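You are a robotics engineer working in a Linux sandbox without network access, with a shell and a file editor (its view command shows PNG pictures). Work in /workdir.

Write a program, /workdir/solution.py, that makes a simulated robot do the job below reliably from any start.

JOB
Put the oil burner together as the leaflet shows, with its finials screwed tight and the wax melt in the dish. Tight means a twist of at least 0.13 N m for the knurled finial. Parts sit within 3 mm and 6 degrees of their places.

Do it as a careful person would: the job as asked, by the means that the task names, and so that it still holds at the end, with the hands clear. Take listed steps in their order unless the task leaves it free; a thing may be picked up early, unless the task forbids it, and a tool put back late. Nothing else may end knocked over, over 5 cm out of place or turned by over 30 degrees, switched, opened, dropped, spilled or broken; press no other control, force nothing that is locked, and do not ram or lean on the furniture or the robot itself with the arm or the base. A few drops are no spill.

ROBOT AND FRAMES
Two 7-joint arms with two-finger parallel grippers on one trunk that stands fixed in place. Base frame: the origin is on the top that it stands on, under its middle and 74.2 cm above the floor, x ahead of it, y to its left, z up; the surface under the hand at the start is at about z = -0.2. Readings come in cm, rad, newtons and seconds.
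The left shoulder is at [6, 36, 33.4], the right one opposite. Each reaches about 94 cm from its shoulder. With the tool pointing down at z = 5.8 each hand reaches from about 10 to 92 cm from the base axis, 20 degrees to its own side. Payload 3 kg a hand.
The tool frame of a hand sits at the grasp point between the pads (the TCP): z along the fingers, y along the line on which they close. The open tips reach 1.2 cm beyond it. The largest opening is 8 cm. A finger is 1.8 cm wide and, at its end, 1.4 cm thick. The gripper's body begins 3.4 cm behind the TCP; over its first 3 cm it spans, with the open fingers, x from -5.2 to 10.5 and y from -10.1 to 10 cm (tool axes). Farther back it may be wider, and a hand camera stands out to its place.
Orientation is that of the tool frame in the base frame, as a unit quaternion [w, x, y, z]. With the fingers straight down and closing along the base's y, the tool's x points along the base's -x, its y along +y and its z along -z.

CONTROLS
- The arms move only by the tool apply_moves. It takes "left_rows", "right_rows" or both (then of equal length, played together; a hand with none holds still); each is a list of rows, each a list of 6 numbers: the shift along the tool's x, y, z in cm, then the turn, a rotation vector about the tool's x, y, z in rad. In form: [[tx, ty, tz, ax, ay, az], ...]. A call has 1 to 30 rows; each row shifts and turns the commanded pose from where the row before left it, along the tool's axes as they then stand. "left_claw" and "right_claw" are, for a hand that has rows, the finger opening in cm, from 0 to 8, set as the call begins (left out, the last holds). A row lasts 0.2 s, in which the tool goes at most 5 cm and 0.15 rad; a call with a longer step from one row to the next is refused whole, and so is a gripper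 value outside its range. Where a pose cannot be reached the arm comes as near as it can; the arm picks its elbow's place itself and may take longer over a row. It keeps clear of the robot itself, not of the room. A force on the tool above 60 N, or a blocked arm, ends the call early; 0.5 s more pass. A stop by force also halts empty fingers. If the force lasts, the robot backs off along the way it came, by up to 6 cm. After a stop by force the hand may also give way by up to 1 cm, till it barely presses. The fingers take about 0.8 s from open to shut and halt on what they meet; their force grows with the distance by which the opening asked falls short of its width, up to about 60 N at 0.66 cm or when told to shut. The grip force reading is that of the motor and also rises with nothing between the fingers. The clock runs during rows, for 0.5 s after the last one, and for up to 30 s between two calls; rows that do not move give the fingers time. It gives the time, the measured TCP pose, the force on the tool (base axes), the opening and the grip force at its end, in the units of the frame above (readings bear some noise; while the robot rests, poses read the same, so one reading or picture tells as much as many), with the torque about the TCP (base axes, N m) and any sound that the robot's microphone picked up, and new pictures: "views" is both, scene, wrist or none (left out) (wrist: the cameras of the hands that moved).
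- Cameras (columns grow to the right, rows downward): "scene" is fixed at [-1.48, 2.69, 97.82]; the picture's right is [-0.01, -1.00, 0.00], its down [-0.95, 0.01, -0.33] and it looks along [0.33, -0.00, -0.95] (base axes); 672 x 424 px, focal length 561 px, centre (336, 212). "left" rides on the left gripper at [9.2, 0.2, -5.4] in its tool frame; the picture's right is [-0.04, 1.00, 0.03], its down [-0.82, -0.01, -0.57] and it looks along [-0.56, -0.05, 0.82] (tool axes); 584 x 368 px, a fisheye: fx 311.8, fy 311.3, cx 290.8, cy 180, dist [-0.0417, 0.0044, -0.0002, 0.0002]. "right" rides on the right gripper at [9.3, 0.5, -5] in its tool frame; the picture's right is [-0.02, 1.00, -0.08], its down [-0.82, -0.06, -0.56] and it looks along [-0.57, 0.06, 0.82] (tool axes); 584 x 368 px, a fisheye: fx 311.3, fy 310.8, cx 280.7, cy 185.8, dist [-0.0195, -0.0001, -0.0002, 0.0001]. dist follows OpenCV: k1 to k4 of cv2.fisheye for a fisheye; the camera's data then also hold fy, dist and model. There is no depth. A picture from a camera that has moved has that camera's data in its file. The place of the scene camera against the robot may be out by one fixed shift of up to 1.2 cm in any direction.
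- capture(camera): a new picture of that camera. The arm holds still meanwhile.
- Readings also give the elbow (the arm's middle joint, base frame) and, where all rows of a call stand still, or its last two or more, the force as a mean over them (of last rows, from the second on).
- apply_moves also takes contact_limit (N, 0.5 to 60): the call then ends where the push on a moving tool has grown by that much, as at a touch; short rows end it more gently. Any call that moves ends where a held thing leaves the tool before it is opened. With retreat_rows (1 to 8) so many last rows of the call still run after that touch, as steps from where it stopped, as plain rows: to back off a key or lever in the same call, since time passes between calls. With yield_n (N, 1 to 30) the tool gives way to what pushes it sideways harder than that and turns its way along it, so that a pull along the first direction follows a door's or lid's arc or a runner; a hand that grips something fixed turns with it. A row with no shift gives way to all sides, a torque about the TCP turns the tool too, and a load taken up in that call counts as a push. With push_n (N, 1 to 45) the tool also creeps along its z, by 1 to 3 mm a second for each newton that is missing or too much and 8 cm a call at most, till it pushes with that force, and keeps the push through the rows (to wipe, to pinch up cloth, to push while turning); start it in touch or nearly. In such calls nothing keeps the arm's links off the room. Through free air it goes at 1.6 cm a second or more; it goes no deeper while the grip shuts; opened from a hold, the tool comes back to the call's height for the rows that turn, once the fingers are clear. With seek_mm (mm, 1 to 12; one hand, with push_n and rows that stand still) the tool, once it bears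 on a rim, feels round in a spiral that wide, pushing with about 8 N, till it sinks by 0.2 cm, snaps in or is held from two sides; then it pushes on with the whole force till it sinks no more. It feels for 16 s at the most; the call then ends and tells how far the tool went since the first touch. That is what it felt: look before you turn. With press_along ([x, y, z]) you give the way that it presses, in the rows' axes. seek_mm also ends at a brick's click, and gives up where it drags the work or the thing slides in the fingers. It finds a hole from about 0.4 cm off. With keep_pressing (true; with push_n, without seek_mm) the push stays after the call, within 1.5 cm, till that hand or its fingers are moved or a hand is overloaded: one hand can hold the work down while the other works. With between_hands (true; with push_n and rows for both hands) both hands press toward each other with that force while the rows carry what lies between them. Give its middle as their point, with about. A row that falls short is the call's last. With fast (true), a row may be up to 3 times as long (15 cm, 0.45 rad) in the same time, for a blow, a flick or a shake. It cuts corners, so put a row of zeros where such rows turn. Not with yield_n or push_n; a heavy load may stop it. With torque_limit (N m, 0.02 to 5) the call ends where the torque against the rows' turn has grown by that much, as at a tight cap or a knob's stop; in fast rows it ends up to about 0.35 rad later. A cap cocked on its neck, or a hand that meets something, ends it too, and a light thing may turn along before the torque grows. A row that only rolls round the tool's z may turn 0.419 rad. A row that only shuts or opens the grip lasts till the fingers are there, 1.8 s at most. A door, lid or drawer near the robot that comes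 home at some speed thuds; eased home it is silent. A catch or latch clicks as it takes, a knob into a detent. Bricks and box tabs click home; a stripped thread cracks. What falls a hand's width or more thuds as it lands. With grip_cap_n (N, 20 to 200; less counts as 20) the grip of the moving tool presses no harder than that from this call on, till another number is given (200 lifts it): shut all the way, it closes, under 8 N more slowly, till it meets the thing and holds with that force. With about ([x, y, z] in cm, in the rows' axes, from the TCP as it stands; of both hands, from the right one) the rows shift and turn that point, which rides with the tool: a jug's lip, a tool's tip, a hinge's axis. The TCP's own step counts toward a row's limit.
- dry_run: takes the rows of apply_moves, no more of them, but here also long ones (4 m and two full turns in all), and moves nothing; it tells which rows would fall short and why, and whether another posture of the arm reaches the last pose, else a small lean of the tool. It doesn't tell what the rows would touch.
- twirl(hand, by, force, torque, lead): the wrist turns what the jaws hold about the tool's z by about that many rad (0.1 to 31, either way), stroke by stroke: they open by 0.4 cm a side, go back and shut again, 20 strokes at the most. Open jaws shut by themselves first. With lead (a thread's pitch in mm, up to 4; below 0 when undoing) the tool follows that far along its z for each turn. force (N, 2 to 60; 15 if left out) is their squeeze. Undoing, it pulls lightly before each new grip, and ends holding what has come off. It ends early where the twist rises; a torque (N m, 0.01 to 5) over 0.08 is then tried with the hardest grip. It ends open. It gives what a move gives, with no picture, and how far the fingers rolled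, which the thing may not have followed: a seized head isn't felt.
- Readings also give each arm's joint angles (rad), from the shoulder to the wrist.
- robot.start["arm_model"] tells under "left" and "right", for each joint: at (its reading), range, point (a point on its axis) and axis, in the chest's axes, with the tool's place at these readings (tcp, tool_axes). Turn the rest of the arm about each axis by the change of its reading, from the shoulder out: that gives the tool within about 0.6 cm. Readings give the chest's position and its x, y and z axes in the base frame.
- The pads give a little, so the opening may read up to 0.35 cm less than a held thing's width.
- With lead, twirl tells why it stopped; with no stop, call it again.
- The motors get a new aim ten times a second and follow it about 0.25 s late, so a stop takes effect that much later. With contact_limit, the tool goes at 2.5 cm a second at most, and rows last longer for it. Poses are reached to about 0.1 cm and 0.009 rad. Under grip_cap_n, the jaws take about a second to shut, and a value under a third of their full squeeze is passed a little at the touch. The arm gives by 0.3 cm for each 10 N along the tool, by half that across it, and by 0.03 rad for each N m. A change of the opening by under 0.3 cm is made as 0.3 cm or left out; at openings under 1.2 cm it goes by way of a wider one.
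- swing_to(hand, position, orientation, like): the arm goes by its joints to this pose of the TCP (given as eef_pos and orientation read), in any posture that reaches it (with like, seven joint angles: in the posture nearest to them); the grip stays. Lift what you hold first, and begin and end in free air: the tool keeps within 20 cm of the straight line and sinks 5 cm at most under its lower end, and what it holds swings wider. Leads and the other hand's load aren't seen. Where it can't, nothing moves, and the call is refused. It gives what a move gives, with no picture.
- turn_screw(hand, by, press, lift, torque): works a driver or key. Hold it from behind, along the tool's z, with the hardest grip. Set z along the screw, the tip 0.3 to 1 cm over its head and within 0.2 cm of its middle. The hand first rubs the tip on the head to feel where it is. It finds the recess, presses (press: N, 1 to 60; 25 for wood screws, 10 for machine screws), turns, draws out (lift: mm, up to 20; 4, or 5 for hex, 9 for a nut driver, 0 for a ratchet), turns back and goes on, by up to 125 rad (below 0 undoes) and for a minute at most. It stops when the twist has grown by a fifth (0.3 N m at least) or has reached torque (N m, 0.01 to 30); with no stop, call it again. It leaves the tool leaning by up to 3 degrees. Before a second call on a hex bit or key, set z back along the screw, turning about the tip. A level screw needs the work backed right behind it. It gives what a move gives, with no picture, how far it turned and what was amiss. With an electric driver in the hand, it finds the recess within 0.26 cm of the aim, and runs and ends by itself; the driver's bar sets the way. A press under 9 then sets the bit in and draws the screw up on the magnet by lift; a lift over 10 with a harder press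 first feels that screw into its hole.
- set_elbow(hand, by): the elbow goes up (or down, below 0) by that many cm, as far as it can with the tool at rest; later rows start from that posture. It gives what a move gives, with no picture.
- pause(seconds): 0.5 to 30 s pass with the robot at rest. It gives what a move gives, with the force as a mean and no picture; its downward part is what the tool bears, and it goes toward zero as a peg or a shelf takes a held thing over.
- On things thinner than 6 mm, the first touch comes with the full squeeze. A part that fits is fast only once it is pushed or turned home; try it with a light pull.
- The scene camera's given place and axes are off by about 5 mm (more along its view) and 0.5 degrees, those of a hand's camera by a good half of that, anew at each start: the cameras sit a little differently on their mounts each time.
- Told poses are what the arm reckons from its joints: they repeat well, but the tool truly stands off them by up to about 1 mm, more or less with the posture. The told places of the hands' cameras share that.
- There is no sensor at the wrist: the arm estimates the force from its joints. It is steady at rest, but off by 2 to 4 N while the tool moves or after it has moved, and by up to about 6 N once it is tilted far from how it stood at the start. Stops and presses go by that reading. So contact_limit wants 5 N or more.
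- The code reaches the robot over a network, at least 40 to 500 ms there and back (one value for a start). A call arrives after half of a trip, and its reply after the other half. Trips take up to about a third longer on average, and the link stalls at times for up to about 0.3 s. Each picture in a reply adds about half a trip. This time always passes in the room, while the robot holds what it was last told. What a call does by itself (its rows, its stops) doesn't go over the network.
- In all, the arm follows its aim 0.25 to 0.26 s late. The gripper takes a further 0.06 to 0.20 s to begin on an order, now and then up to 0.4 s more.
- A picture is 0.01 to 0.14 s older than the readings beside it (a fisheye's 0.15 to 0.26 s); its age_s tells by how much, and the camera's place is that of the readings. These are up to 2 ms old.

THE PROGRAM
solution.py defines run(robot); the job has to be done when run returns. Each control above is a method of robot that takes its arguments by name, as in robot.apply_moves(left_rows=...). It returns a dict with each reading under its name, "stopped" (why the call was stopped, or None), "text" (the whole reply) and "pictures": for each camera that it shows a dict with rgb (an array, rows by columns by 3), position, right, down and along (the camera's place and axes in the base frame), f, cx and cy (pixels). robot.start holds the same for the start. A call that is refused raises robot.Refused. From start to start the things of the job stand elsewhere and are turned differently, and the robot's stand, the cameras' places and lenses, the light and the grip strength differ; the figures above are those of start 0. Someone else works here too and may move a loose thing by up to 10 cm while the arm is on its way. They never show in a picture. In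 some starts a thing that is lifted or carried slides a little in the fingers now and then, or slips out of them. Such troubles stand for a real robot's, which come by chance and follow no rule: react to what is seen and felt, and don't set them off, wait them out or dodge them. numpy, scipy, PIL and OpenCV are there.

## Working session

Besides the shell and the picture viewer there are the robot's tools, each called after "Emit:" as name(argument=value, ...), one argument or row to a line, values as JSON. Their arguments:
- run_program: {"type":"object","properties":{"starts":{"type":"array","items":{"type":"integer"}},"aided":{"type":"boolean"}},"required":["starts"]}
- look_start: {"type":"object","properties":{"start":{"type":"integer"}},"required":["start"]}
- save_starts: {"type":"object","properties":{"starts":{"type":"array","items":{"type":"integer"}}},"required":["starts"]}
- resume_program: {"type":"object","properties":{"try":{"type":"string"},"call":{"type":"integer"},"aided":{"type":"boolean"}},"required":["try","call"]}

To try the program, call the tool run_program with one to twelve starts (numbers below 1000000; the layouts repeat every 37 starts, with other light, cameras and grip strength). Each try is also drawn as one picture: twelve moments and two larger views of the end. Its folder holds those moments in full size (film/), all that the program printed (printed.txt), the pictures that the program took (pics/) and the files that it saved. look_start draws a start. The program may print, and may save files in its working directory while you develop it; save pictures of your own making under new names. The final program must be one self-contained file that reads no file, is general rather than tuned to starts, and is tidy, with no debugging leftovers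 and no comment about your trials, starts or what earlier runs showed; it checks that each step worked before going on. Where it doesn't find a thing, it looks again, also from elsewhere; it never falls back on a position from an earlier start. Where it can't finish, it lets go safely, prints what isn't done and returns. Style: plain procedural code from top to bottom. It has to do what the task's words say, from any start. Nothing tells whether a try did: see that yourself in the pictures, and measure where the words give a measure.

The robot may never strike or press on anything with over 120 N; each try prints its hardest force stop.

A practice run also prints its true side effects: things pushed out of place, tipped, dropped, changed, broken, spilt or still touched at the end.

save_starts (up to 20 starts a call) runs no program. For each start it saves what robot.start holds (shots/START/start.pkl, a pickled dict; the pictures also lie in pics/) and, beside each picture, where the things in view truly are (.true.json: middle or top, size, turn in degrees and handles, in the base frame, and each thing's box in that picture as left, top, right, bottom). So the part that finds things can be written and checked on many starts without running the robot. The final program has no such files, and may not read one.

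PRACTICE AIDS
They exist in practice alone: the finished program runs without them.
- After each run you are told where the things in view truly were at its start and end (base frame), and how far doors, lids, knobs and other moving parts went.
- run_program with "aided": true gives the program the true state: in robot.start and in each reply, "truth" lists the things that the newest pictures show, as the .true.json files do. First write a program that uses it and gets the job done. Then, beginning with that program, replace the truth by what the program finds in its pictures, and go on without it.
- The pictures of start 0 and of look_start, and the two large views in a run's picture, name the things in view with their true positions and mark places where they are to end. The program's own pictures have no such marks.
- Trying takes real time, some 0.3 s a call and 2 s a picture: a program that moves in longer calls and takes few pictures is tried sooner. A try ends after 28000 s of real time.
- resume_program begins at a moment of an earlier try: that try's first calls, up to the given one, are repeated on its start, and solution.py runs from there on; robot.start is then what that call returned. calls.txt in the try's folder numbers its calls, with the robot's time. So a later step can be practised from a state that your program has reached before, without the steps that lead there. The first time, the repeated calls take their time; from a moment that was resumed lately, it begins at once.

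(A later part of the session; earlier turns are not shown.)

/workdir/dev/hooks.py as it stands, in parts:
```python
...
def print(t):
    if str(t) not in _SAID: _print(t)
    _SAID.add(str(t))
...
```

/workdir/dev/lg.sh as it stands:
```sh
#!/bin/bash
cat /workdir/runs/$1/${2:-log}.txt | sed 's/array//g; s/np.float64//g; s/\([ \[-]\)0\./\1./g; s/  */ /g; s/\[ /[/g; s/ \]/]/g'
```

Emit:
run_program(
  starts=[133,134,135,136,137,138,139,140,141,142,143,144],
  aided=true,
)

```text
start 133: the program ran to its end; ended at 1246 s after 530 calls; force stops 0; side effects: none; picture: runs/030_start133/film.png
truly, at the start (base frame, cm): candle cup middle [32.2, -16.3, 0.8], turned -53.0 degrees; pink tea light middle [20.3, -15.6, -0.1], turned 120.0 degrees; glass wind shield middle [41.9, -13.6, 2.5], turned -92.0 degrees; brass dish ring middle [38.4, 14.7, 1.1], turned 98.0 degrees; wooden column middle [27.7, 8.8, 3.5], turned -93.0 degrees; wooden column middle [26.4, 15.5, 3.5], turned 48.0 degrees; wooden column middle [26.6, 19.6, 3.5], turned -130.0 degrees; ceramic dish middle [40.0, -43.5, 0.1], turned -54.0 degrees; lavender wax melt middle [37.6, -21.1, 0.8], turned -133.0 degrees; knurled finial middle [54.0, -28.6, 0.1], turned -10.0 degrees; knurled finial middle [20.7, -35.5, 0.1], turned -51.0 degrees; knurled finial middle [27.8, -30.8, 1.0], turned 32.0 degrees; sealed water bottle middle [66.6, 27.7, 9.8], turned -1.0 degrees; oil burner leaflet middle [63.5, -3.5, 12.3], turned -86.0 degrees; blue t-shirt middle [43.1, 43.1, 1.9], its own corners (two of the hem, then the upper outer ends) [[36.7, 44.5, -0.8], [40.1, 35.9, -0.8], [43.3, 33.4, -0.8], [38.1, 51.0, -0.8]], the middle of its top edge [53.1, 41.6, -0.7], 20% lying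 open; green work board middle [34.7, -4.5, 0.2], turned -86.0 degrees
truly, at the end (base frame, cm): candle cup middle [31.3, -4.7, 2.3], turned -30.0 degrees; pink tea light middle [31.3, -4.7, 3.3], turned 114.0 degrees; glass wind shield middle [31.4, -4.7, 4.0], turned -98.0 degrees; brass dish ring middle [31.0, -5.5, 8.7], turned 153.0 degrees; wooden column middle [35.8, -4.4, 5.0], turned 158.0 degrees; wooden column middle [28.9, -0.9, 5.0], turned 119.0 degrees; wooden column middle [29.3, -8.6, 5.0], turned -114.0 degrees; ceramic dish middle [31.4, -4.7, 9.2], turned 40.0 degrees; lavender wax melt middle [31.4, -4.8, 10.1], turned -139.0 degrees; knurled finial middle [35.8, -4.4, 9.9], turned 120.0 degrees; knurled finial middle [29.4, -8.7, 9.9], turned -56.0 degrees; knurled finial middle [28.9, -1.0, 9.9], turned -31.0 degrees; marble burner base middle [31.4, -4.7, 4.9], turned -87.0 degrees; green work board middle [34.7, -4.5, 0.2], turned -86.0 degrees; oil burner leaflet middle [63.5, -3.5, 12.3], turned -86.0 degrees
truly, parts that move: clothes peg jaw turns from 0 (shut) to 21 (open) degrees: -0 at the start, -0 to -0 on the way, -0 at the end
fitted 12 clock 1245.2 cpu 61

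start 134: the program ran to its end; ended at 1034 s after 555 calls; force stops 0; side effects: none; picture: runs/030_start134/film.png
truly, at the start (base frame, cm): candle cup middle [20.0, -4.0, 1.4], turned -145.0 degrees; glass wind shield middle [40.3, 9.9, 3.2], turned 44.0 degrees; brass dish ring middle [34.7, 25.3, 1.7], turned 84.0 degrees; wooden column middle [21.1, 21.3, 4.2], turned 152.0 degrees; wooden column middle [22.2, 25.6, 4.2], turned 56.0 degrees; wooden column middle [25.3, 30.2, 4.2], turned -7.0 degrees; ceramic dish middle [38.5, -5.9, 1.6], turned -35.0 degrees; lavender wax melt middle [22.5, -30.6, 0.5], turned -16.0 degrees; knurled finial middle [36.8, -20.9, 1.6], turned 165.0 degrees; knurled finial middle [30.2, -31.1, 0.7], turned 9.0 degrees; knurled finial middle [30.9, -13.4, 1.6], turned 84.0 degrees; clothes peg middle [87.5, -15.4, 11.2], turned 138.0 degrees; clothes peg jaw middle [88.2, -14.8, 11.2], turned to -0.0 degrees (shut 0.0, open 21.0); clothes peg jaw middle [83.8, -22.2, 11.2], turned to -0.0 degrees (shut 0.0, open 21.0); clothes peg middle [83.8, -23.2, 11.2], turned -177.0 degrees; oil burner leaflet middle [56.2, 4.0, 12.9], turned -90.0 degrees
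truly, at the end (base frame, cm): candle cup middle [26.1, 5.9, 3.0], turned -67.0 degrees; pink tea light middle [26.2, 5.9, 4.0], turned 127.0 degrees; glass wind shield middle [26.1, 5.9, 4.8], turned 161.0 degrees; brass dish ring middle [25.6, 5.0, 9.6], turned 147.0 degrees; wooden column middle [24.0, 10.0, 5.8], turned 140.0 degrees; wooden column middle [23.6, 2.0, 5.8], turned 4.0 degrees; wooden column middle [30.7, 5.6, 5.8], turned 45.0 degrees; ceramic dish middle [26.2, 5.9, 10.1], turned -58.0 degrees; lavender wax melt middle [26.1, 5.9, 11.1], turned 48.0 degrees; knurled finial middle [24.0, 9.9, 10.9], turned 134.0 degrees; knurled finial middle [23.6, 2.0, 10.9], turned -14.0 degrees; knurled finial middle [30.7, 5.6, 10.9], turned 51.0 degrees; marble burner base middle [26.1, 5.8, 5.7], turned -93.0 degrees; green work board middle [29.5, 5.7, 0.8], turned -92.0 degrees; oil burner leaflet middle [56.2, 4.0, 12.9], turned -90.0 degrees; blue t-shirt middle [42.8, 52.1, 2.4], its own corners (two of the hem, then the upper outer ends) [[36.6, 54.1, -0.2], [39.1, 45.3, -0.2], [42.1, 42.5, -0.3], [38.8, 60.5, -0.3]], the middle of its top edge [52.7, 49.6, -0.2], 20% lying open
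truly, parts that move: clothes peg jaw turns from 0 (shut) to 21 (open) degrees: -0 at the start, -0 to -0 on the way, -0 at the end; clothes peg jaw turns from 0 (shut) to 21 (open) degrees: -0 at the start, -0 to -0 on the way, -0 at the end; clothes peg jaw turns from 0 (shut) to 21 (open) degrees: -0 at the start, -0 to -0 on the way, -0 at the end; clothes peg jaw turns from 0 (shut) to 21 (open) degrees: -0 at the start, -0 to -0 on the way, -0 at the end
melt: the hand met something on its way
fitted 12 clock 1033.7 cpu 62

start 135: the program ran to its end; ended at 1667 s after 953 calls; force stops 0; side effects: none; picture: runs/030_start135/film.png
truly, at the start (base frame, cm): candle cup middle [16.5, -9.0, 0.3], turned 158.0 degrees; pink tea light middle [21.0, -24.8, 0.7], turned -23.0 degrees; glass wind shield middle [34.0, -14.3, 2.9], turned -61.0 degrees; brass dish ring middle [34.1, 17.7, 1.4], turned 108.0 degrees; wooden column middle [23.1, 11.5, 3.9], turned 92.0 degrees; wooden column middle [21.8, 17.8, 3.9], turned -61.0 degrees; wooden column middle [20.0, 21.5, 3.9], turned -84.0 degrees; ceramic dish middle [32.2, -29.4, 1.3], turned 172.0 degrees; lavender wax melt middle [39.3, -6.8, 1.2], turned -4.0 degrees; knurled finial middle [32.4, -35.5, 0.5], turned 14.0 degrees; knurled finial middle [40.1, -34.2, 0.5], turned 29.0 degrees; knurled finial middle [43.2, -2.5, 1.3], turned 23.0 degrees; wash powder box middle [59.1, -42.3, 7.9], turned 20.0 degrees; oil burner leaflet middle [58.6, 1.2, 12.7], turned -82.0 degrees; clothes peg jaw middle [87.1, -30.7, 11.0], turned to -0.0 degrees (shut 0.0, open 21.0); clothes peg middle [87.5, -31.7, 11.0], turned -157.0 degrees
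truly, at the end (base frame, cm): candle cup middle [28.7, -2.3, 2.7], turned 175.0 degrees; pink tea light middle [28.7, -2.4, 3.7], turned -47.0 degrees; glass wind shield middle [28.7, -2.4, 4.4], turned -54.0 degrees; brass dish ring middle [28.1, -1.5, 9.2], turned 36.0 degrees; wooden column middle [33.1, -1.8, 5.4], turned 99.0 degrees; wooden column middle [27.0, -6.5, 5.4], turned -180.0 degrees; wooden column middle [26.1, 1.3, 5.4], turned -117.0 degrees; ceramic dish middle [28.8, -2.3, 9.7], turned 99.0 degrees; lavender wax melt middle [28.8, -2.3, 10.6], turned 13.0 degrees; knurled finial middle [26.9, -6.5, 10.4], turned -91.0 degrees; knurled finial middle [26.0, 1.2, 10.4], turned -119.0 degrees; knurled finial middle [33.2, -1.8, 10.4], turned 174.0 degrees; marble burner base middle [28.7, -2.3, 5.3], turned -83.0 degrees; green work board middle [32.1, -1.9, 0.5], turned -83.0 degrees; oil burner leaflet middle [58.6, 1.2, 12.7], turned -82.0 degrees; blue t-shirt middle [37.9, 46.1, 2.2], its own corners (two of the hem, then the upper outer ends) [[31.4, 47.1, -0.4], [35.3, 38.8, -0.4], [38.6, 36.4, -0.5], [32.5, 53.7, -0.5]], the middle of its top edge [48.0, 45.2, -0.4], 20% lying open
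truly, parts that move: clothes peg jaw turns from 0 (shut) to 21 (open) degrees: -0 at the start, -0 to -0 on the way, -0 at the end
column: the column slipped out of the fingers
column: the column is no longer where it was
finial: the finial slipped out of the fingers
fitted 12 clock 1666.9 cpu 151

start 136: the program ran to its end; ended at 1270 s after 628 calls; force stops 0; side effects: none; picture: runs/030_start136/film.png
truly, at the start (base frame, cm): candle cup middle [19.4, -2.6, 0.9], turned 103.0 degrees; pink tea light middle [10.2, 2.9, 0.0], turned 54.0 degrees; glass wind shield middle [12.8, -17.4, 1.8], turned -58.0 degrees; brass dish ring middle [35.8, 28.5, 1.2], turned 85.0 degrees; wooden column middle [23.5, 22.6, 3.6], turned -172.0 degrees; wooden column middle [25.2, 28.2, 3.6], turned -179.0 degrees; wooden column middle [25.3, 33.8, 3.6], turned -70.0 degrees; ceramic dish middle [38.9, -15.8, 1.1], turned 165.0 degrees; lavender wax melt middle [25.6, -25.8, 0.1], turned -137.0 degrees; knurled finial middle [31.4, -11.6, 1.1], turned -58.0 degrees; knurled finial middle [41.0, -10.0, 1.1], turned -138.0 degrees; knurled finial middle [16.6, -23.9, 0.3], turned -94.0 degrees; oil burner leaflet middle [56.2, 12.8, 12.5], turned -92.0 degrees; blue t-shirt middle [42.4, 56.6, 2.0], its own corners (two of the hem, then the upper outer ends) [[36.1, 58.5, -0.6], [38.9, 49.7, -0.6], [41.9, 47.0, -0.7], [38.1, 64.9, -0.7]], the middle of its top edge [52.4, 54.5, -0.6], 20% lying open; spray bottle middle [84.8, 47.4, 23.7], turned -70.0 degrees; green work board middle [30.5, 9.8, 0.3], turned -90.0 degrees
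truly, at the end (base frame, cm): glass wind shield middle [27.3, 10.0, 4.2], turned 0.0 degrees; brass dish ring middle [26.7, 9.1, 8.8], turned 150.0 degrees; wooden column middle [31.7, 9.9, 5.1], turned -133.0 degrees; wooden column middle [25.0, 13.8, 5.1], turned 159.0 degrees; wooden column middle [25.0, 6.1, 5.1], turned -123.0 degrees; ceramic dish middle [27.2, 10.0, 9.4], turned 104.0 degrees; lavender wax melt middle [27.2, 10.0, 10.3], turned -148.0 degrees; knurled finial middle [25.0, 13.8, 10.1], turned 164.0 degrees; knurled finial middle [31.6, 9.8, 10.1], turned 87.0 degrees; knurled finial middle [24.9, 6.1, 10.1], turned 53.0 degrees; marble burner base middle [27.2, 9.9, 5.0], turned -91.0 degrees; green work board middle [30.5, 9.9, 0.3], turned -91.0 degrees; oil burner leaflet middle [56.2, 12.8, 12.5], turned -92.0 degrees; blue t-shirt middle [42.4, 56.6, 2.0], its own corners (two of the hem, then the upper outer ends) [[36.1, 58.5, -0.6], [38.9, 49.7, -0.6], [41.9, 47.0, -0.7], [38.1, 64.9, -0.7]], the middle of its top edge [52.4, 54.5, -0.6], 20% lying open
dish: the fingers missed the dish
fitted 12 clock 1269.3 cpu 68

start 137: the program ran to its end; ended at 1194 s after 566 calls; force stops 0; side effects: none; picture: runs/030_start137/film.png
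truly, at the start (base frame, cm): candle cup middle [16.9, 7.7, 0.8], turned -151.0 degrees; pink tea light middle [12.5, -5.9, 0.7], turned -114.0 degrees; glass wind shield middle [40.1, 7.3, 3.3], turned 89.0 degrees; brass dish ring middle [36.4, 22.4, 1.9], turned -89.0 degrees; wooden column middle [26.1, 15.8, 4.2], turned 69.0 degrees; wooden column middle [25.8, 21.0, 4.2], turned -56.0 degrees; wooden column middle [26.7, 24.8, 4.2], turned -122.0 degrees; ceramic dish middle [11.5, -22.6, 0.9], turned 75.0 degrees; lavender wax melt middle [26.3, -22.7, 1.6], turned -28.0 degrees; knurled finial middle [39.6, -9.5, 1.8], turned -23.0 degrees; knurled finial middle [42.6, -4.1, 1.8], turned -106.0 degrees; knurled finial middle [32.7, -17.3, 1.8], turned 85.0 degrees; oil burner leaflet middle [57.3, 1.7, 13.2], turned -90.0 degrees; blue t-shirt middle [43.3, 50.4, 2.7], its own corners (two of the hem, then the upper outer ends) [[37.0, 52.2, 0.1], [39.9, 43.5, 0.1], [42.9, 40.8, 0.0], [39.0, 58.6, 0.0]], the middle of its top edge [53.3, 48.3, 0.1], 20% lying open; green work board middle [31.8, 3.5, 1.0], turned -90.0 degrees; marble burner base middle [28.5, 3.5, 5.6], turned -90.0 degrees
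truly, at the end (base frame, cm): candle cup middle [28.5, 3.5, 3.1], turned 39.0 degrees; pink tea light middle [28.6, 3.5, 4.0], turned -124.0 degrees; glass wind shield middle [28.6, 3.5, 4.8], turned 132.0 degrees; brass dish ring middle [29.4, 3.5, 9.4], turned -90.0 degrees; wooden column middle [32.9, 3.5, 5.7], turned 92.0 degrees; wooden column middle [26.3, 7.3, 5.7], turned -153.0 degrees; wooden column middle [26.3, -0.2, 5.7], turned -164.0 degrees; ceramic dish middle [28.5, 3.6, 9.9], turned 124.0 degrees; lavender wax melt middle [28.3, 3.7, 10.8], turned -8.0 degrees; knurled finial middle [32.9, 3.5, 10.6], turned -121.0 degrees; knurled finial middle [26.4, 7.3, 10.6], turned -173.0 degrees; knurled finial middle [26.3, -0.2, 10.6], turned 9.0 degrees; marble burner base middle [28.5, 3.5, 5.6], turned -91.0 degrees; green work board middle [31.7, 3.5, 1.0], turned -90.0 degrees; oil burner leaflet middle [57.3, 1.7, 13.2], turned -90.0 degrees; blue t-shirt middle [43.3, 50.4, 2.7], its own corners (two of the hem, then the upper outer ends) [[37.0, 52.2, 0.1], [39.9, 43.5, 0.1], [42.9, 40.8, 0.0], [39.0, 58.6, 0.0]], the middle of its top edge [53.3, 48.3, 0.1], 20% lying open
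shield: the fingers missed the shield
fitted 12 clock 1193.5 cpu 59

start 138: the program ran to its end; ended at 1270 s after 599 calls; force stops 0; side effects: none; picture: runs/030_start138/film.png
truly, at the start (base frame, cm): candle cup middle [28.2, -8.9, 0.9], turned 83.0 degrees; pink tea light middle [19.7, -5.6, 0.8], turned 87.0 degrees; glass wind shield middle [40.7, -6.1, 2.6], turned -132.0 degrees; brass dish ring middle [36.3, 22.5, 1.2], turned -86.0 degrees; wooden column middle [25.8, 18.3, 3.5], turned -81.0 degrees; wooden column middle [25.0, 23.6, 3.5], turned -44.0 degrees; wooden column middle [23.9, 29.8, 3.5], turned -141.0 degrees; ceramic dish middle [29.0, -31.5, 0.2], turned -81.0 degrees; lavender wax melt middle [46.2, -29.1, 0.0], turned -84.0 degrees; knurled finial middle [30.2, -17.0, 1.1], turned 81.0 degrees; knurled finial middle [23.4, -22.5, 1.1], turned -151.0 degrees; blue t-shirt middle [45.3, 50.3, 2.0], its own corners (two of the hem, then the upper outer ends) [[39.1, 52.5, -0.6], [41.4, 43.6, -0.6], [44.3, 40.7, -0.7], [41.4, 58.8, -0.7]], the middle of its top edge [55.1, 47.7, -0.6], 20% lying open; clothes peg jaw middle [84.1, -24.2, 10.8], turned to -0.0 degrees (shut 0.0, open 21.0); clothes peg middle [83.7, -25.1, 10.7], turned 161.0 degrees; oil burner leaflet middle [58.5, 4.4, 12.5], turned -94.0 degrees; clothes peg jaw middle [92.4, -17.9, 10.8], turned to -0.0 degrees (shut 0.0, open 21.0)
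truly, at the end (base frame, cm): candle cup middle [27.9, 4.4, 2.4], turned 99.0 degrees; pink tea light middle [27.9, 4.5, 3.4], turned 63.0 degrees; glass wind shield middle [27.8, 4.4, 4.1], turned -176.0 degrees; brass dish ring middle [28.7, 4.4, 8.7], turned -93.0 degrees; wooden column middle [32.2, 4.2, 5.0], turned -76.0 degrees; wooden column middle [25.9, 8.3, 5.0], turned -38.0 degrees; wooden column middle [25.4, 0.7, 5.0], turned 167.0 degrees; ceramic dish middle [27.8, 4.5, 9.2], turned 15.0 degrees; lavender wax melt middle [27.9, 4.4, 10.1], turned 2.0 degrees; knurled finial middle [32.2, 4.1, 9.9], turned -101.0 degrees; knurled finial middle [25.4, 0.7, 9.9], turned -37.0 degrees; knurled finial middle [25.9, 8.3, 9.9], turned -14.0 degrees; marble burner base middle [27.8, 4.4, 4.9], turned -94.0 degrees; green work board middle [31.1, 4.2, 0.3], turned -93.0 degrees; oil burner leaflet middle [58.5, 4.4, 12.5], turned -94.0 degrees; wash powder box middle [25.7, 55.6, 7.7], turned -179.0 degrees
truly, parts that move: clothes peg jaw turns from 0 (shut) to 21 (open) degrees: -0 at the start, -0 to -0 on the way, -0 at the end; clothes peg jaw turns from 0 (shut) to 21 (open) degrees: -0 at the start, -0 to -0 on the way, -0 at the end
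dish: the arm does not reach the dish this way
dish: the dish slipped out of the fingers
fitted 12 clock 1269.7 cpu 67

start 139: the program ran to its end; ended at 1333 s after 772 calls; force stops 0; side effects: none; picture: runs/030_start139/film.png
truly, at the start (base frame, cm): candle cup middle [12.1, 3.0, 0.4], turned 143.0 degrees; pink tea light middle [17.9, -18.6, 1.2], turned 141.0 degrees; glass wind shield middle [36.6, -2.7, 3.0], turned -95.0 degrees; brass dish ring middle [31.1, 21.8, 1.5], turned 106.0 degrees; wooden column middle [19.4, 15.9, 3.9], turned 167.0 degrees; wooden column middle [19.6, 19.1, 3.9], turned 165.0 degrees; wooden column middle [18.4, 25.6, 3.9], turned -146.0 degrees; ceramic dish middle [45.0, -24.6, 0.6], turned -94.0 degrees; lavender wax melt middle [31.2, -19.0, 1.2], turned -16.0 degrees; knurled finial middle [29.0, -10.1, 1.4], turned 156.0 degrees; knurled finial middle [45.4, -30.7, 0.6], turned -128.0 degrees; knurled finial middle [36.8, -20.7, 1.4], turned 101.0 degrees; oil burner leaflet middle [54.2, 7.0, 12.8], turned -88.0 degrees; clothes peg middle [87.3, -8.1, 11.1], turned 156.0 degrees; clothes peg jaw middle [87.9, -7.2, 11.2], turned to -0.0 degrees (shut 0.0, open 21.0); blue t-shirt middle [34.6, 50.7, 2.3], its own corners (two of the hem, then the upper outer ends) [[28.1, 51.8, -0.3], [31.8, 43.4, -0.3], [35.1, 41.0, -0.4], [29.4, 58.4, -0.4]], the middle of its top edge [44.7, 49.6, -0.3], 20% lying open
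truly, at the end (base frame, cm): glass wind shield middle [24.4, 2.6, 4.5], turned -118.0 degrees; brass dish ring middle [24.0, 1.7, 9.1], turned 156.0 degrees; wooden column middle [28.8, 3.1, 5.4], turned 112.0 degrees; wooden column middle [22.7, -1.5, 5.4], turned -118.0 degrees; wooden column middle [21.8, 6.1, 5.4], turned -108.0 degrees; ceramic dish middle [24.4, 2.6, 9.6], turned -37.0 degrees; lavender wax melt middle [24.4, 2.6, 10.5], turned 41.0 degrees; knurled finial middle [21.8, 6.1, 10.3], turned -93.0 degrees; knurled finial middle [22.6, -1.4, 10.3], turned -32.0 degrees; knurled finial middle [28.8, 3.0, 10.3], turned -103.0 degrees; marble burner base middle [24.4, 2.6, 5.3], turned -84.0 degrees; green work board middle [27.7, 2.9, 0.6], turned -84.0 degrees; oil burner leaflet middle [54.2, 7.0, 12.8], turned -88.0 degrees; blue t-shirt middle [34.6, 50.7, 2.3], its own corners (two of the hem, then the upper outer ends) [[28.1, 51.8, -0.3], [31.8, 43.4, -0.3], [35.1, 41.0, -0.4], [29.4, 58.4, -0.4]], the middle of its top edge [44.7, 49.6, -0.3], 20% lying open
truly, parts that move: clothes peg jaw turns from 0 (shut) to 21 (open) degrees: -0 at the start, -0 to -0 on the way, -0 at the end; clothes peg jaw turns from 0 (shut) to 21 (open) degrees: -0 at the start, -0 to -0 on the way, -0 at the end; clothes peg jaw turns from 0 (shut) to 21 (open) degrees: -0 at the start, -0 to -0 on the way, -0 at the end
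column: the column slipped out of the fingers
fitted 12 clock 1333.4 cpu 96

start 140: the program ran to its end; ended at 1023 s after 532 calls; force stops 0; side effects: none; picture: runs/030_start140/film.png
truly, at the start (base frame, cm): candle cup middle [19.1, -12.5, 0.8], turned -17.0 degrees; glass wind shield middle [29.6, -15.9, 2.5], turned -143.0 degrees; brass dish ring middle [34.9, 24.8, 1.1], turned 85.0 degrees; wooden column middle [23.4, 20.1, 3.5], turned 129.0 degrees; wooden column middle [21.2, 25.6, 3.5], turned -178.0 degrees; wooden column middle [24.9, 30.7, 3.5], turned 94.0 degrees; ceramic dish middle [18.2, -32.0, 0.1], turned 141.0 degrees; lavender wax melt middle [42.0, -22.1, 0.0], turned -178.0 degrees; knurled finial middle [28.6, -11.0, 1.0], turned -53.0 degrees; knurled finial middle [26.6, -30.4, 0.1], turned 139.0 degrees; knurled finial middle [34.5, -0.1, 1.0], turned -130.0 degrees; oil burner leaflet middle [53.9, 6.5, 12.4], turned -93.0 degrees; clothes peg jaw middle [79.4, -28.9, 10.7], turned to -0.0 degrees (shut 0.0, open 21.0); clothes peg middle [78.8, -29.5, 10.6], turned 137.0 degrees; deodorant can middle [56.0, -32.5, 7.4], turned -165.0 degrees; blue t-shirt middle [43.8, 52.1, 1.9], its own corners (two of the hem, then the upper outer ends) [[37.7, 54.4, -0.7], [39.7, 45.5, -0.7], [42.5, 42.5, -0.8], [40.1, 60.7, -0.8]], the middle of its top edge [53.5, 49.1, -0.7], 20% lying open
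truly, at the end (base frame, cm): candle cup middle [24.9, 6.7, 2.3], turned -52.0 degrees; pink tea light middle [25.0, 6.7, 3.3], turned 113.0 degrees; glass wind shield middle [24.9, 6.7, 4.0], turned -178.0 degrees; brass dish ring middle [24.4, 5.9, 8.6], turned 145.0 degrees; wooden column middle [29.4, 6.3, 5.0], turned 133.0 degrees; wooden column middle [23.1, 10.7, 5.0], turned 176.0 degrees; wooden column middle [22.5, 3.0, 5.0], turned 53.0 degrees; ceramic dish middle [25.0, 6.8, 9.2], turned -157.0 degrees; lavender wax melt middle [25.0, 6.7, 10.1], turned 177.0 degrees; knurled finial middle [29.3, 6.3, 9.9], turned -46.0 degrees; knurled finial middle [22.4, 3.1, 9.9], turned 155.0 degrees; knurled finial middle [23.1, 10.7, 9.9], turned -126.0 degrees; marble burner base middle [24.9, 6.7, 4.9], turned -95.0 degrees; green work board middle [28.2, 6.4, 0.2], turned -95.0 degrees; oil burner leaflet middle [53.9, 6.5, 12.4], turned -93.0 degrees; blue t-shirt middle [43.8, 52.1, 1.9], its own corners (two of the hem, then the upper outer ends) [[37.7, 54.4, -0.7], [39.7, 45.5, -0.7], [42.5, 42.5, -0.8], [40.1, 60.7, -0.8]], the middle of its top edge [53.5, 49.1, -0.7], 20% lying open
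truly, parts that move: clothes peg jaw turns from 0 (shut) to 21 (open) degrees: -0 at the start, -0 to -0 on the way, -0 at the end
fitted 12 clock 1023.0 cpu 61

start 141: the program ran to its end; ended at 1052 s after 576 calls; force stops 0; side effects: none; picture: runs/030_start141/film.png
truly, at the start (base frame, cm): candle cup middle [15.5, -2.1, 0.0], turned -2.0 degrees; pink tea light middle [15.2, 3.7, 0.0], turned 16.0 degrees; glass wind shield middle [16.7, -25.1, 2.2], turned 115.0 degrees; brass dish ring middle [36.0, 19.3, 1.2], turned -94.0 degrees; wooden column middle [23.8, 14.5, 3.6], turned -113.0 degrees; wooden column middle [25.0, 17.5, 3.6], turned 51.0 degrees; wooden column middle [22.3, 24.8, 3.6], turned 108.0 degrees; ceramic dish middle [39.4, -16.3, 1.0], turned 5.0 degrees; lavender wax melt middle [43.4, -1.8, 0.9], turned 64.0 degrees; knurled finial middle [37.0, -25.0, 1.1], turned 37.0 degrees; knurled finial middle [25.1, -33.2, 0.2], turned 44.0 degrees; knurled finial middle [50.1, -25.2, 0.2], turned 135.0 degrees; oil burner leaflet middle [56.7, 2.3, 12.5], turned -90.0 degrees; spray bottle middle [81.0, 42.4, 23.7], turned -40.0 degrees; blue t-shirt middle [42.2, 47.7, 2.0], its own corners (two of the hem, then the upper outer ends) [[35.9, 49.4, -0.6], [38.8, 40.7, -0.6], [41.9, 38.1, -0.7], [37.7, 55.9, -0.7]], the middle of its top edge [52.2, 45.7, -0.6], 20% lying open; green work board middle [31.2, 0.7, 0.3], turned -89.0 degrees
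truly, at the end (base frame, cm): brass dish ring middle [28.6, 0.3, 8.8], turned -89.0 degrees; wooden column middle [32.1, 0.4, 5.1], turned -161.0 degrees; wooden column middle [25.3, 4.1, 5.1], turned 43.0 degrees; wooden column middle [25.5, -3.6, 5.1], turned 50.0 degrees; ceramic dish middle [27.7, 0.3, 9.3], turned 17.0 degrees; lavender wax melt middle [27.6, 0.3, 10.2], turned 105.0 degrees; knurled finial middle [32.1, 0.4, 10.0], turned -140.0 degrees; knurled finial middle [25.5, -3.6, 10.0], turned -154.0 degrees; knurled finial middle [25.3, 4.1, 10.0], turned 11.0 degrees; marble burner base middle [27.6, 0.3, 5.0], turned -89.0 degrees; green work board middle [30.9, 0.3, 0.3], turned -89.0 degrees; oil burner leaflet middle [56.7, 2.3, 12.5], turned -90.0 degrees; blue t-shirt middle [42.2, 47.7, 2.0], its own corners (two of the hem, then the upper outer ends) [[35.9, 49.4, -0.6], [38.8, 40.7, -0.6], [41.9, 38.1, -0.7], [37.7, 55.9, -0.7]], the middle of its top edge [52.2, 45.7, -0.6], 20% lying open
finial: the arm does not reach the finial this way
fitted 12 clock 1052.4 cpu 71

start 142: the program ran to its end; ended at 1053 s after 582 calls; force stops 0; side effects: none; picture: runs/030_start142/film.png
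truly, at the start (base frame, cm): candle cup middle [23.9, -16.2, 1.0], turned -96.0 degrees; pink tea light middle [9.3, -6.7, 0.0], turned 97.0 degrees; glass wind shield middle [27.7, -37.7, 1.9], turned -92.0 degrees; brass dish ring middle [36.7, 20.0, 1.3], turned 79.0 degrees; wooden column middle [24.1, 15.4, 3.8], turned 113.0 degrees; wooden column middle [22.1, 21.3, 3.8], turned 167.0 degrees; wooden column middle [26.6, 25.8, 3.8], turned -45.0 degrees; ceramic dish middle [42.4, -28.4, 1.1], turned 49.0 degrees; lavender wax melt middle [37.3, -9.8, 1.0], turned -120.0 degrees; knurled finial middle [41.9, -5.9, 1.2], turned -61.0 degrees; knurled finial middle [32.6, -15.5, 1.2], turned 48.0 degrees; knurled finial middle [41.6, -0.9, 1.2], turned -98.0 degrees; oil burner leaflet middle [57.7, 0.6, 12.5], turned -86.0 degrees; spray bottle trigger middle [80.0, 43.7, 32.7], turned to -0.0 degrees (shut 0.0, open 20.0); spray bottle middle [83.6, 42.8, 23.7], turned -15.0 degrees; laundry detergent middle [56.7, -43.4, 13.5], turned 121.0 degrees
truly, at the end (base frame, cm): candle cup middle [28.2, 0.9, 2.5], turned -147.0 degrees; glass wind shield middle [28.2, 0.9, 4.4], turned -81.0 degrees; brass dish ring middle [27.6, 0.1, 9.2], turned 149.0 degrees; wooden column middle [25.9, 4.9, 5.3], turned 110.0 degrees; wooden column middle [25.8, -3.0, 5.3], turned -145.0 degrees; wooden column middle [32.8, 0.8, 5.3], turned -74.0 degrees; ceramic dish middle [28.2, 1.0, 9.7], turned -83.0 degrees; lavender wax melt middle [28.2, 0.9, 10.7], turned -51.0 degrees; knurled finial middle [25.7, -3.1, 10.5], turned 51.0 degrees; knurled finial middle [32.7, 0.8, 10.5], turned 157.0 degrees; knurled finial middle [25.9, 4.9, 10.5], turned 21.0 degrees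; marble burner base middle [28.1, 0.9, 5.2], turned -91.0 degrees; green work board middle [31.5, 0.9, 0.3], turned -91.0 degrees; oil burner leaflet middle [57.7, 0.6, 12.5], turned -86.0 degrees; blue t-shirt middle [43.8, 47.6, 2.0], its own corners (two of the hem, then the upper outer ends) [[37.6, 49.5, -0.6], [40.3, 40.7, -0.6], [43.2, 37.9, -0.7], [39.6, 55.9, -0.7]], the middle of its top edge [53.8, 45.3, -0.6], 20% lying open; wrapped toilet roll middle [24.4, 48.6, 4.2], turned -11.0 degrees
truly, parts that move: spray bottle trigger turns from 0 (shut) to 20 (open) degrees: -0 at the start, -0 to -0 on the way, -0 at the end
column: the column slipped out of the fingers
fitted 12 clock 1053.5 cpu 72

start 143: the program ran to its end; ended at 1027 s after 610 calls; force stops 0; side effects: none; picture: runs/030_start143/film.png
truly, at the start (base frame, cm): candle cup middle [12.9, 7.8, 0.3], turned 17.0 degrees; pink tea light middle [21.6, -8.8, 1.1], turned 114.0 degrees; glass wind shield middle [38.4, 6.4, 3.0], turned 41.0 degrees; brass dish ring middle [34.8, 34.0, 1.5], turned -83.0 degrees; wooden column middle [21.4, 28.5, 4.0], turned -36.0 degrees; wooden column middle [19.7, 34.9, 4.0], turned 153.0 degrees; wooden column middle [23.3, 37.0, 4.0], turned -123.0 degrees; ceramic dish middle [41.6, -24.1, 0.4], turned -102.0 degrees; lavender wax melt middle [15.1, -21.1, 0.3], turned -3.0 degrees; knurled finial middle [31.9, -22.6, 0.5], turned -37.0 degrees; knurled finial middle [42.6, -12.4, 1.4], turned 149.0 degrees; knurled finial middle [39.9, -4.7, 1.4], turned -55.0 degrees; oil burner leaflet middle [58.0, 18.8, 12.6], turned -89.0 degrees; green work board middle [30.0, 14.4, 0.5], turned -89.0 degrees; marble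 burner base middle [26.6, 14.3, 5.4], turned -89.0 degrees; blue t-shirt middle [40.4, 61.6, 2.2], its own corners (two of the hem, then the upper outer ends) [[34.1, 63.2, -0.5], [37.2, 54.6, -0.5], [40.2, 51.9, -0.5], [35.8, 69.7, -0.5]], the middle of its top edge [50.4, 59.7, -0.4], 20% lying open
truly, at the end (base frame, cm): glass wind shield middle [26.7, 14.4, 4.6], turned 82.0 degrees; brass dish ring middle [27.6, 14.4, 9.4], turned -89.0 degrees; wooden column middle [31.2, 14.5, 5.5], turned -41.0 degrees; wooden column middle [24.3, 10.3, 5.5], turned 31.0 degrees; wooden column middle [24.2, 18.4, 5.5], turned -161.0 degrees; ceramic dish middle [26.7, 14.4, 10.0], turned -63.0 degrees; lavender wax melt middle [26.6, 14.3, 10.9], turned -21.0 degrees; knurled finial middle [24.3, 10.3, 10.7], turned -20.0 degrees; knurled finial middle [24.2, 18.3, 10.7], turned 177.0 degrees; knurled finial middle [31.2, 14.4, 10.7], turned -18.0 degrees; marble burner base middle [26.6, 14.3, 5.4], turned -89.0 degrees; green work board middle [30.1, 14.4, 0.5], turned -89.0 degrees; blue t-shirt middle [40.4, 61.6, 2.2], its own corners (two of the hem, then the upper outer ends) [[34.1, 63.2, -0.5], [37.2, 54.6, -0.5], [40.2, 51.9, -0.5], [35.8, 69.7, -0.5]], the middle of its top edge [50.4, 59.7, -0.4], 20% lying open; oil burner leaflet middle [58.0, 18.8, 12.6], turned -89.0 degrees
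truly, parts that move: clothes peg jaw turns from 0 (shut) to 21 (open) degrees: -0 at the start, -0 to -0 on the way, -0 at the end
column: the column slipped out of the fingers
fitted 12 clock 1027.1 cpu 71

start 144: the program ran to its end; ended at 1210 s after 645 calls; force stops 0; side effects: none; picture: runs/030_start144/film.png
truly, at the start (base frame, cm): candle cup middle [11.7, -12.6, 0.2], turned 25.0 degrees; pink tea light middle [27.5, -30.6, 1.0], turned 35.0 degrees; glass wind shield middle [44.1, -24.9, 2.9], turned -100.0 degrees; brass dish ring middle [39.8, 11.8, 1.4], turned 78.0 degrees; wooden column middle [26.5, 7.4, 3.8], turned 145.0 degrees; wooden column middle [26.2, 11.0, 3.8], turned 166.0 degrees; wooden column middle [26.6, 16.1, 3.8], turned 63.0 degrees; ceramic dish middle [44.2, -2.1, 1.2], turned -63.0 degrees; lavender wax melt middle [36.3, -25.8, 1.1], turned -26.0 degrees; knurled finial middle [35.0, -42.8, 0.4], turned 49.0 degrees; knurled finial middle [29.8, -44.3, 0.4], turned -91.0 degrees; knurled finial middle [19.9, -37.4, 0.4], turned -68.0 degrees; spray bottle trigger middle [81.3, 26.7, 32.9], turned to -0.0 degrees (shut 0.0, open 20.0); oil burner leaflet middle [60.1, -10.7, 12.6], turned -92.0 degrees; wrapped toilet roll middle [58.9, -51.4, 4.3], turned 106.0 degrees; spray bottle middle [84.6, 25.2, 23.8], turned -25.0 degrees
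truly, at the end (base frame, cm): pink tea light middle [30.8, -7.0, 3.6], turned 31.0 degrees; glass wind shield middle [30.7, -7.0, 4.4], turned 128.0 degrees; brass dish ring middle [30.3, -7.8, 9.2], turned 148.0 degrees; wooden column middle [28.6, -3.0, 5.4], turned 25.0 degrees; wooden column middle [28.3, -10.9, 5.4], turned 142.0 degrees; wooden column middle [35.4, -7.2, 5.4], turned 100.0 degrees; ceramic dish middle [30.8, -7.0, 9.7], turned -163.0 degrees; lavender wax melt middle [30.8, -7.0, 10.6], turned -7.0 degrees; knurled finial middle [35.3, -7.2, 10.4], turned -30.0 degrees; knurled finial middle [28.7, -3.0, 10.4], turned 150.0 degrees; knurled finial middle [28.4, -10.9, 10.4], turned 108.0 degrees; marble burner base middle [30.8, -7.0, 5.3], turned -92.0 degrees; green work board middle [34.2, -7.1, 0.5], turned -92.0 degrees; oil burner leaflet middle [60.1, -10.7, 12.6], turned -92.0 degrees
truly, parts that move: spray bottle trigger turns from 0 (shut) to 20 (open) degrees: -0 at the start, -0 to -0 on the way, -0 at the end; clothes peg jaw turns from 0 (shut) to 21 (open) degrees: -0 at the start, -0 to -0 on the way, -0 at the end
cup: the arm does not reach the cup this way
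finial: the hand met something on its way
dish: the fingers missed the dish
fitted 12 clock 1209.8 cpu 75
```

```bash
cd /workdir/dev && ./lg.sh 030_start137 | tail -14 | cut -c1-170; echo; ./lg.sh 030_start137 trace | tail -14 | cut -c1-230; echo; ./lg.sh 030_start135 | grep -E "SETBACK|ASIDE|GRASP|SEAT" | cut -c1-140 | sed -n 6,50p
```

```text
1141 stop [28.49 3.59 11.13] [1.3, 2.1, .5] ['contact_limit'] []
1141 lower .02
1147 base True [-.01 -.02 .] .56
1147 SEAT #67 (True, ([.01, . , .05]), 'dish[28.51 3.48 9.86] t0 c0.73 e0.85 err[.01 -.12 -.04] T0')
1155 sight #68 melt[26.27 -22.75 1.55] t0 c0.88 e0.79 err[-.03 -.05 -.05] T0
1159 sight #69 melt[26.26 -22.73 1.55] t0 c0.88 e0.85 err[-.04 -.03 -.05] T0
1159 GRASP melt[26.27 -22.74 1.55] t0 c0.93 e0.82 err[-.03 -.04 -.05] T0 direct True room 1.50 tilt 10.00 cost 2.87
1169 held 2.66 melt[26.28 -22.74 1.56] t0 c0.93 e0.82 err[-.02 -.04 -.04] T0
1179 grip #70 [. . .] [. . .] melt[28.52 3.48 14.2] t0 c0.93 e0.82 err[.02 -.02 -.] T0
1179 base True [-.07 .08 .] .66
1185 stop [28.34 3.62 12.21] [1.5, 2.0, 2.5] ['contact_limit'] []
1185 lower .07
1190 base True [.07 -.05 .] .68
1190 SEAT #71 (True, ([-.09, .05, -.01]), 'melt[28.39 3.57 10.79] t2 c0.85 e0.72 err[.09 -.13 -.01] T0')

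480 1170.1 try_step/fetch 3[.26 -. -1.48 . . .] {'contact_limit': 15} p[26.27 -22.75 4.37] q[-1.31 -.16 2.13 3.02 .66 .26 -.54] F[1.9 .4 -2.] M[-.25 . -.19] g2.66 []
481 1171.6 fetch/draw_back 3[. -. -5. . . .] {} p[26.97 -22.17 9.31] q[-.38 -.41 1.25 3.02 .79 .6 -.62] F[.8 . -.1] M[-.14 .04 -.14] g2.66 []
482 1175.3 travel/follow 9[-19.96 16.42 -11.53 .05 -.04 -.34] {} p[28.61 3.46 15.5] q[-.75 -.46 1.82 2.39 .57 .92 -.4] F[.7 1.4 1.] M[-.24 -.09 -.04] g2.66 []
483 1176.9 put_home/travel set_elbow 1[0 0 0 0 0 0] {'hand': 'right', 'by': 3.116120054284764} p[28.62 3.43 15.58] q[-1.08 -.19 2.15 2.41 .23 .82 -.15] F[.2 1.2 -.7] M[-.14 -.07 -.14] g2.66 []
484 1178.6 check_grip/look 1[. . . . . .] {'views': 'wrist'} p[28.53 3.49 15.54] q[-1.08 -.2 2.15 2.41 .23 .82 -.15] F[-.5 .6 .9] M[-.09 -.18 -.14] g2.66 []
485 1180.9 put_home/settle 6[-.41 .23 2.18 . . .] {'contact_limit': 8} p[28.38 3.62 13.3] q[-1.12 -.27 2.2 2.41 .33 .78 -.22] F[-.3 -.2 1.3] M[.06 -.23 .16] g2.66 []
486 1182.9 put_home/lower 6[-.11 . .59 . . .] {'contact_limit': 6} p[28.37 3.59 12.75] q[-1.13 -.29 2.21 2.41 .35 .77 -.24] F[1.9 2. 2.3] M[-.29 .03 .11] g2.66 []
487 1185.3 put_home/lower 10[-.2 . 1.09 . . .] {'contact_limit': 6} p[28.34 3.62 12.21] q[-1.14 -.31 2.22 2.41 .37 .76 -.25] F[1.5 2. 2.5] M[-.3 .04 .02] g2.66 [] STOP stopped in row 7 (right hand): the force on the tool changed b
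488 1186.5 let_go/set_gap 1[. . . . . .] {'right_claw': 3.5097211190231494, 'grip_cap_n': 25} p[28.34 3.62 12.21] q[-1.14 -.31 2.22 2.41 .37 .76 -.25] F[1.5 2.1 1.7] M[-.3 .02 .02] g3.46 []
489 1187.9 put_home/let_go 3[.36 . -1.97 . . .] {} p[28.34 3.61 14.18] q[-1.09 -.25 2.16 2.41 .3 .79 -.2] F[1.2 3.2 -.6] M[-.41 .05 -.31] g3.46 []
490 1189.3 put_home/let_go 3[.8 . -4.44 -. -. -.] {} p[28.35 3.59 18.69] q[-.98 -.08 2.04 2.4 .1 .88 -.06] F[1.9 1.7 -.8] M[-.37 .01 -.16] g3.46 []
491 1190.4 see_seat/look 1[. . . . . .] {'views': 'wrist'} p[28.36 3.59 18.7] q[-.98 -.09 2.04 2.4 .1 .89 -.06] F[1.9 1.6 -.6] M[-.37 .04 -.15] g3.46 []
492 1191.7 back_out/draw_back 1[. . . . . .] {'contact_limit': 20} p[28.36 3.59 18.69] q[-.98 -.09 2.04 2.4 .1 .89 -.06] F[1.8 1.8 -.7] M[-.37 .02 -.16] g3.46 []
493 1193.5 run/leave 5[.84 -.02 -9.29 . . .] {} p[28.74 4.3 28.07] q[-1. .19 2.09 2.28 -.17 1.14 .16] F[1.8 .9 -1.2] M[-.22 .02 -.18] g3.46 []

206 SEAT #23 (True, ([.02, .01, -.02]), 'tea light[28.81 -2.33 3.63] t1 c0.50 e0.65 err[.01 -.03 -.07] T0')
216 GRASP shield[34.01 -14.35 2.91] t0 c0.62 e0.63 err[.01 -.05 .01] T0 direct True room 1.50 tilt 10.00 cost .24
250 SEAT #28 (True, ([.01, -.02, .07]), 'shield[28.83 -2.38 4.47] t1 c-.23 e0.55 err[.03 .02 .07] T0')
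258 GRASP column[23.17 11.52 3.85] t0 c0.94 e0.80 err[.07 .02 -.05] T0 direct True room 1.50 tilt .00 cost .05
288 SEAT #32 (True, ([-.01, -.03, .04]), 'column[33.26 -1.88 5.38] t0 c0.56 e0.59 err[.06 -.08 -.02] T0')
298 GRASP column[21.83 17.81 3.85] t0 c0.90 e0.80 err[.03 .01 -.05] T0 direct True room 1.50 tilt .00 cost .04
309 SETBACK play the column slipped out of the fingers
323 SEAT #38 None
371 GRASP column[19.95 21.45 3.85] t0 c0.89 e0.73 err[-.05 -.05 -.05] T0 direct True room 1.50 tilt .00 cost .02
401 SEAT #48 (True, ([.01, -. , .06]), 'column[26.14 1.29 5.4] t0 c0.58 e0.61 err[-.06 -.01 .] T0')
414 SETBACK close_in the column is no longer where it was
469 GRASP column[26.98 9.18 1.04] t90 c0.91 e0.72 err[-.02 -.02 .04] T90 direct False room .87 tilt 10.36 cost 15.96
496 ASIDE column[39.92 -14.4 1.13] t90 c0.71 e0.73 err[.02 . .13] T90
506 GRASP column[39.92 -14.48 1.13] t90 c0.91 e0.63 err[.02 -.08 .13] T90 direct False room 1.50 tilt 9.97 cost 10.02
530 ASIDE column[45. -28.31 1.11] t90 c0.52 e0.61 err[. -.01 .11] T90
543 GRASP column[44.98 -28.28 1.11] t90 c0.88 e0.62 err[-.02 .02 .11] T90 direct False room 1.45 tilt 10.20 cost 14.10
555 SETBACK play the column slipped out of the fingers
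606 GRASP column[46.07 -27.02 1.] t90 c0.90 e0.62 err[-.03 -.02 .] T90 direct False room 1.18 tilt 5.00 cost 12.46
628 ASIDE column[48.51 -27.22 1.11] t90 c0.40 e0.74 err[-.19 -.22 .31] T101
651 GRASP column[48.7 -27.03 .84] t101 c0.94 e0.74 err[. -.03 .04] T101 direct False room 1.50 tilt 9.31 cost 20.48
673 ASIDE column[47.07 -15.34 .98] t90 c0.61 e0.73 err[-.23 -.04 .18] T101
692 GRASP column[47.25 -15.31 .85] t101 c0.94 e0.64 err[-.05 -.01 .05] T101 direct False room .83 tilt 10.61 cost 23.22
715 ASIDE column[46.76 -12.33 .95] t90 c0.44 e0.55 err[-.14 -.03 .15] T101
727 GRASP column[47.44 -12.1 .33] t98 c0.46 e0.31 err[.54 .2 -.47] T101 direct False room .19 tilt 16.66 cost 30.71
737 SETBACK play the column slipped out of the fingers
787 GRASP column[47.03 -12.01 .74] t100 c0.90 e0.68 err[.03 -.01 -.06] T101 direct False room .61 tilt 30.26 cost 22.22
814 ASIDE column[45.92 -31.09 .94] t90 c0.55 e0.63 err[.02 .21 .14] T100
827 GRASP column[45.89 -31.25 .57] t96 c0.71 e0.50 err[-.01 .05 -.23] T100 direct False room 1.41 tilt 7.33 cost 12.72
850 ASIDE column[42.37 -16.25 1.04] t90 c0.08 e0.63 err[-.03 .15 .04] T90
859 GRASP column[42.34 -16.35 1.04] t90 c0.94 e0.68 err[-.06 .05 .04] T90 direct False room 1.50 tilt 19.84 cost 14.35
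881 ASIDE column[44.28 -22.32 1.09] t90 c0.59 e0.65 err[-.02 -.02 .09] T90
893 GRASP column[44.28 -22.29 1.09] t90 c0.90 e0.63 err[-.02 .01 .09] T90 direct False room 1.44 tilt 9.96 cost 14.11
902 SETBACK play the column slipped out of the fingers
952 GRASP column[44.17 -22.37 1.] t90 c0.64 e0.43 err[-.13 .03 .] T90 direct False room 1.50 tilt 30.00 cost 15.16
980 ASIDE column[44.21 -21.7 3.85] t0 c0.78 e0.78 err[.01 .1 -.05] T0
990 GRASP column[44.26 -21.79 3.85] t0 c0.95 e0.76 err[.06 .01 -.05] T0 direct True room 1.50 tilt .00 cost .06
1021 SEAT #113 (True, ([.03, -.02, -.08]), 'column[27.07 -6.5 5.27] t0 c0.66 e0.58 err[-.03 -. -.13] T0')
1029 GRASP ring[35.07 17.94 1.5] t0 c0.78 e0.77 err[.97 .24 .1] T0 direct True room .41 tilt .00 cost 11.14
1048 GRASP ring[35.11 17.64 1.49] t0 c0.86 e0.77 err[1.01 .14 .09] T0 direct True room .60 tilt .11 cost 2.46
1074 SEAT #119 (True, ([. , .03, .03]), 'ring[28.8 -2.3 9.17] t0 c0.75 e0.68 err[.6 -.8 -.03] T0')
1089 GRASP finial[43.19 -2.51 1.32] t0 c0.75 e0.65 err[-.01 -.01 .02] T0 direct True room 1.50 tilt .00 cost .02
1114 SEAT #123 (True, ([.01, . , .45]), 'finial[33.26 -1.8 10.85] t0 c0.60 e0.63 err[.06 . -.05] T0')
1231 SEAT #124 (True, ([.01, -. , .]), 'finial[33.26 -1.87 10.4] t0 c0.38 e0.45 err[-.04 -.07 -.] T0')
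1241 GRASP finial[40.14 -34.22 .48] t0 c0.86 e0.70 err[.04 -.02 -.02] T0 direct True room 1.50 tilt 10.00 cost .24
1251 SETBACK play the finial slipped out of the fingers
```

```bash
cd /workdir/dev && cat > p1.py <<'EOF'
import pickle,glob,sys,numpy as np
np.set_printoptions(precision=2,suppress=True,linewidth=200)
O={}
for pat in sys.argv[1:]:
  for r in sorted(glob.glob('../runs/'+pat)):
    try: L=pickle.load(open(r+'/log.pkl','rb'))
    except Exception: continue
    if len(L[-1]['fitted'])<11: continue
    last={}
    for c in L:
        T={t['name']:t for t in c['truth'] or []}
        b=T.get('marble burner base')
        if b:
            for n in('candle cup','pink tea light','glass wind shield','ceramic dish','lavender wax melt'):
                if n in T: last[n]=(np.hypot(*(np.array(T[n]['centre'])-b['centre'])[:2]),T[n]['tilt'],r[8:])
    for n,v in last.items(): O.setdefault(n,[]).append(v)
for n,v in O.items():
    v.sort(reverse=True); print(n,len(v),'rms %.2f'%np.sqrt(np.mean([x[0]**2 for x in v if x[0]<1])),[(round(float(a),2),b,c) for a,b,c in v[:6]],'tilt',sorted([(b,c) for a,b,c in v])[-3:])
EOF
python3 p1.py '02[5-9]_*' '030_*' | cut -c1-420
```

```text
candle cup 62 rms 0.07 [(0.14, 0, '026_start67'), (0.14, 0, '026_start31'), (0.14, 0, '025_start12'), (0.14, 0, '030_start143'), (0.1, 0, '029_start127'), (0.1, 0, '029_start125')] tilt [(0, '030_start142'), (0, '030_start143'), (0, '030_start144')]
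pink tea light 62 rms 0.10 [(0.14, 0, '026_start67'), (0.14, 0, '027_start35'), (0.14, 0, '026_start31'), (0.14, 0, '025_start12'), (0.14, 0, '030_start136'), (0.14, 0, '029_start128')] tilt [(0, '030_start142'), (0, '030_start143'), (0, '030_start144')]
glass wind shield 62 rms 0.09 [(0.14, 0, '026_start67'), (0.14, 0, '027_start35'), (0.14, 0, '026_start31'), (0.14, 0, '030_start136'), (0.14, 0, '030_start141'), (0.14, 0, '030_start143')] tilt [(0, '030_start142'), (0, '030_start143'), (0, '030_start144')]
ceramic dish 62 rms 0.10 [(0.2, 0, '028_start113'), (0.2, 0, '025_start6'), (0.14, 0, '025_start14'), (0.14, 0, '029_start132'), (0.14, 0, '026_start31'), (0.14, 0, '027_start39')] tilt [(0, '030_start142'), (0, '030_start143'), (0, '030_start144')]
lavender wax melt 62 rms 0.14 [(0.71, 0, '026_start31'), (0.28, 0, '030_start137'), (0.2, 0, '026_start37'), (0.2, 0, '026_start29'), (0.14, 0, '025_start12'), (0.14, 0, '026_start67')] tilt [(0, '030_start142'), (0, '030_start143'), (0, '030_start144')]
```

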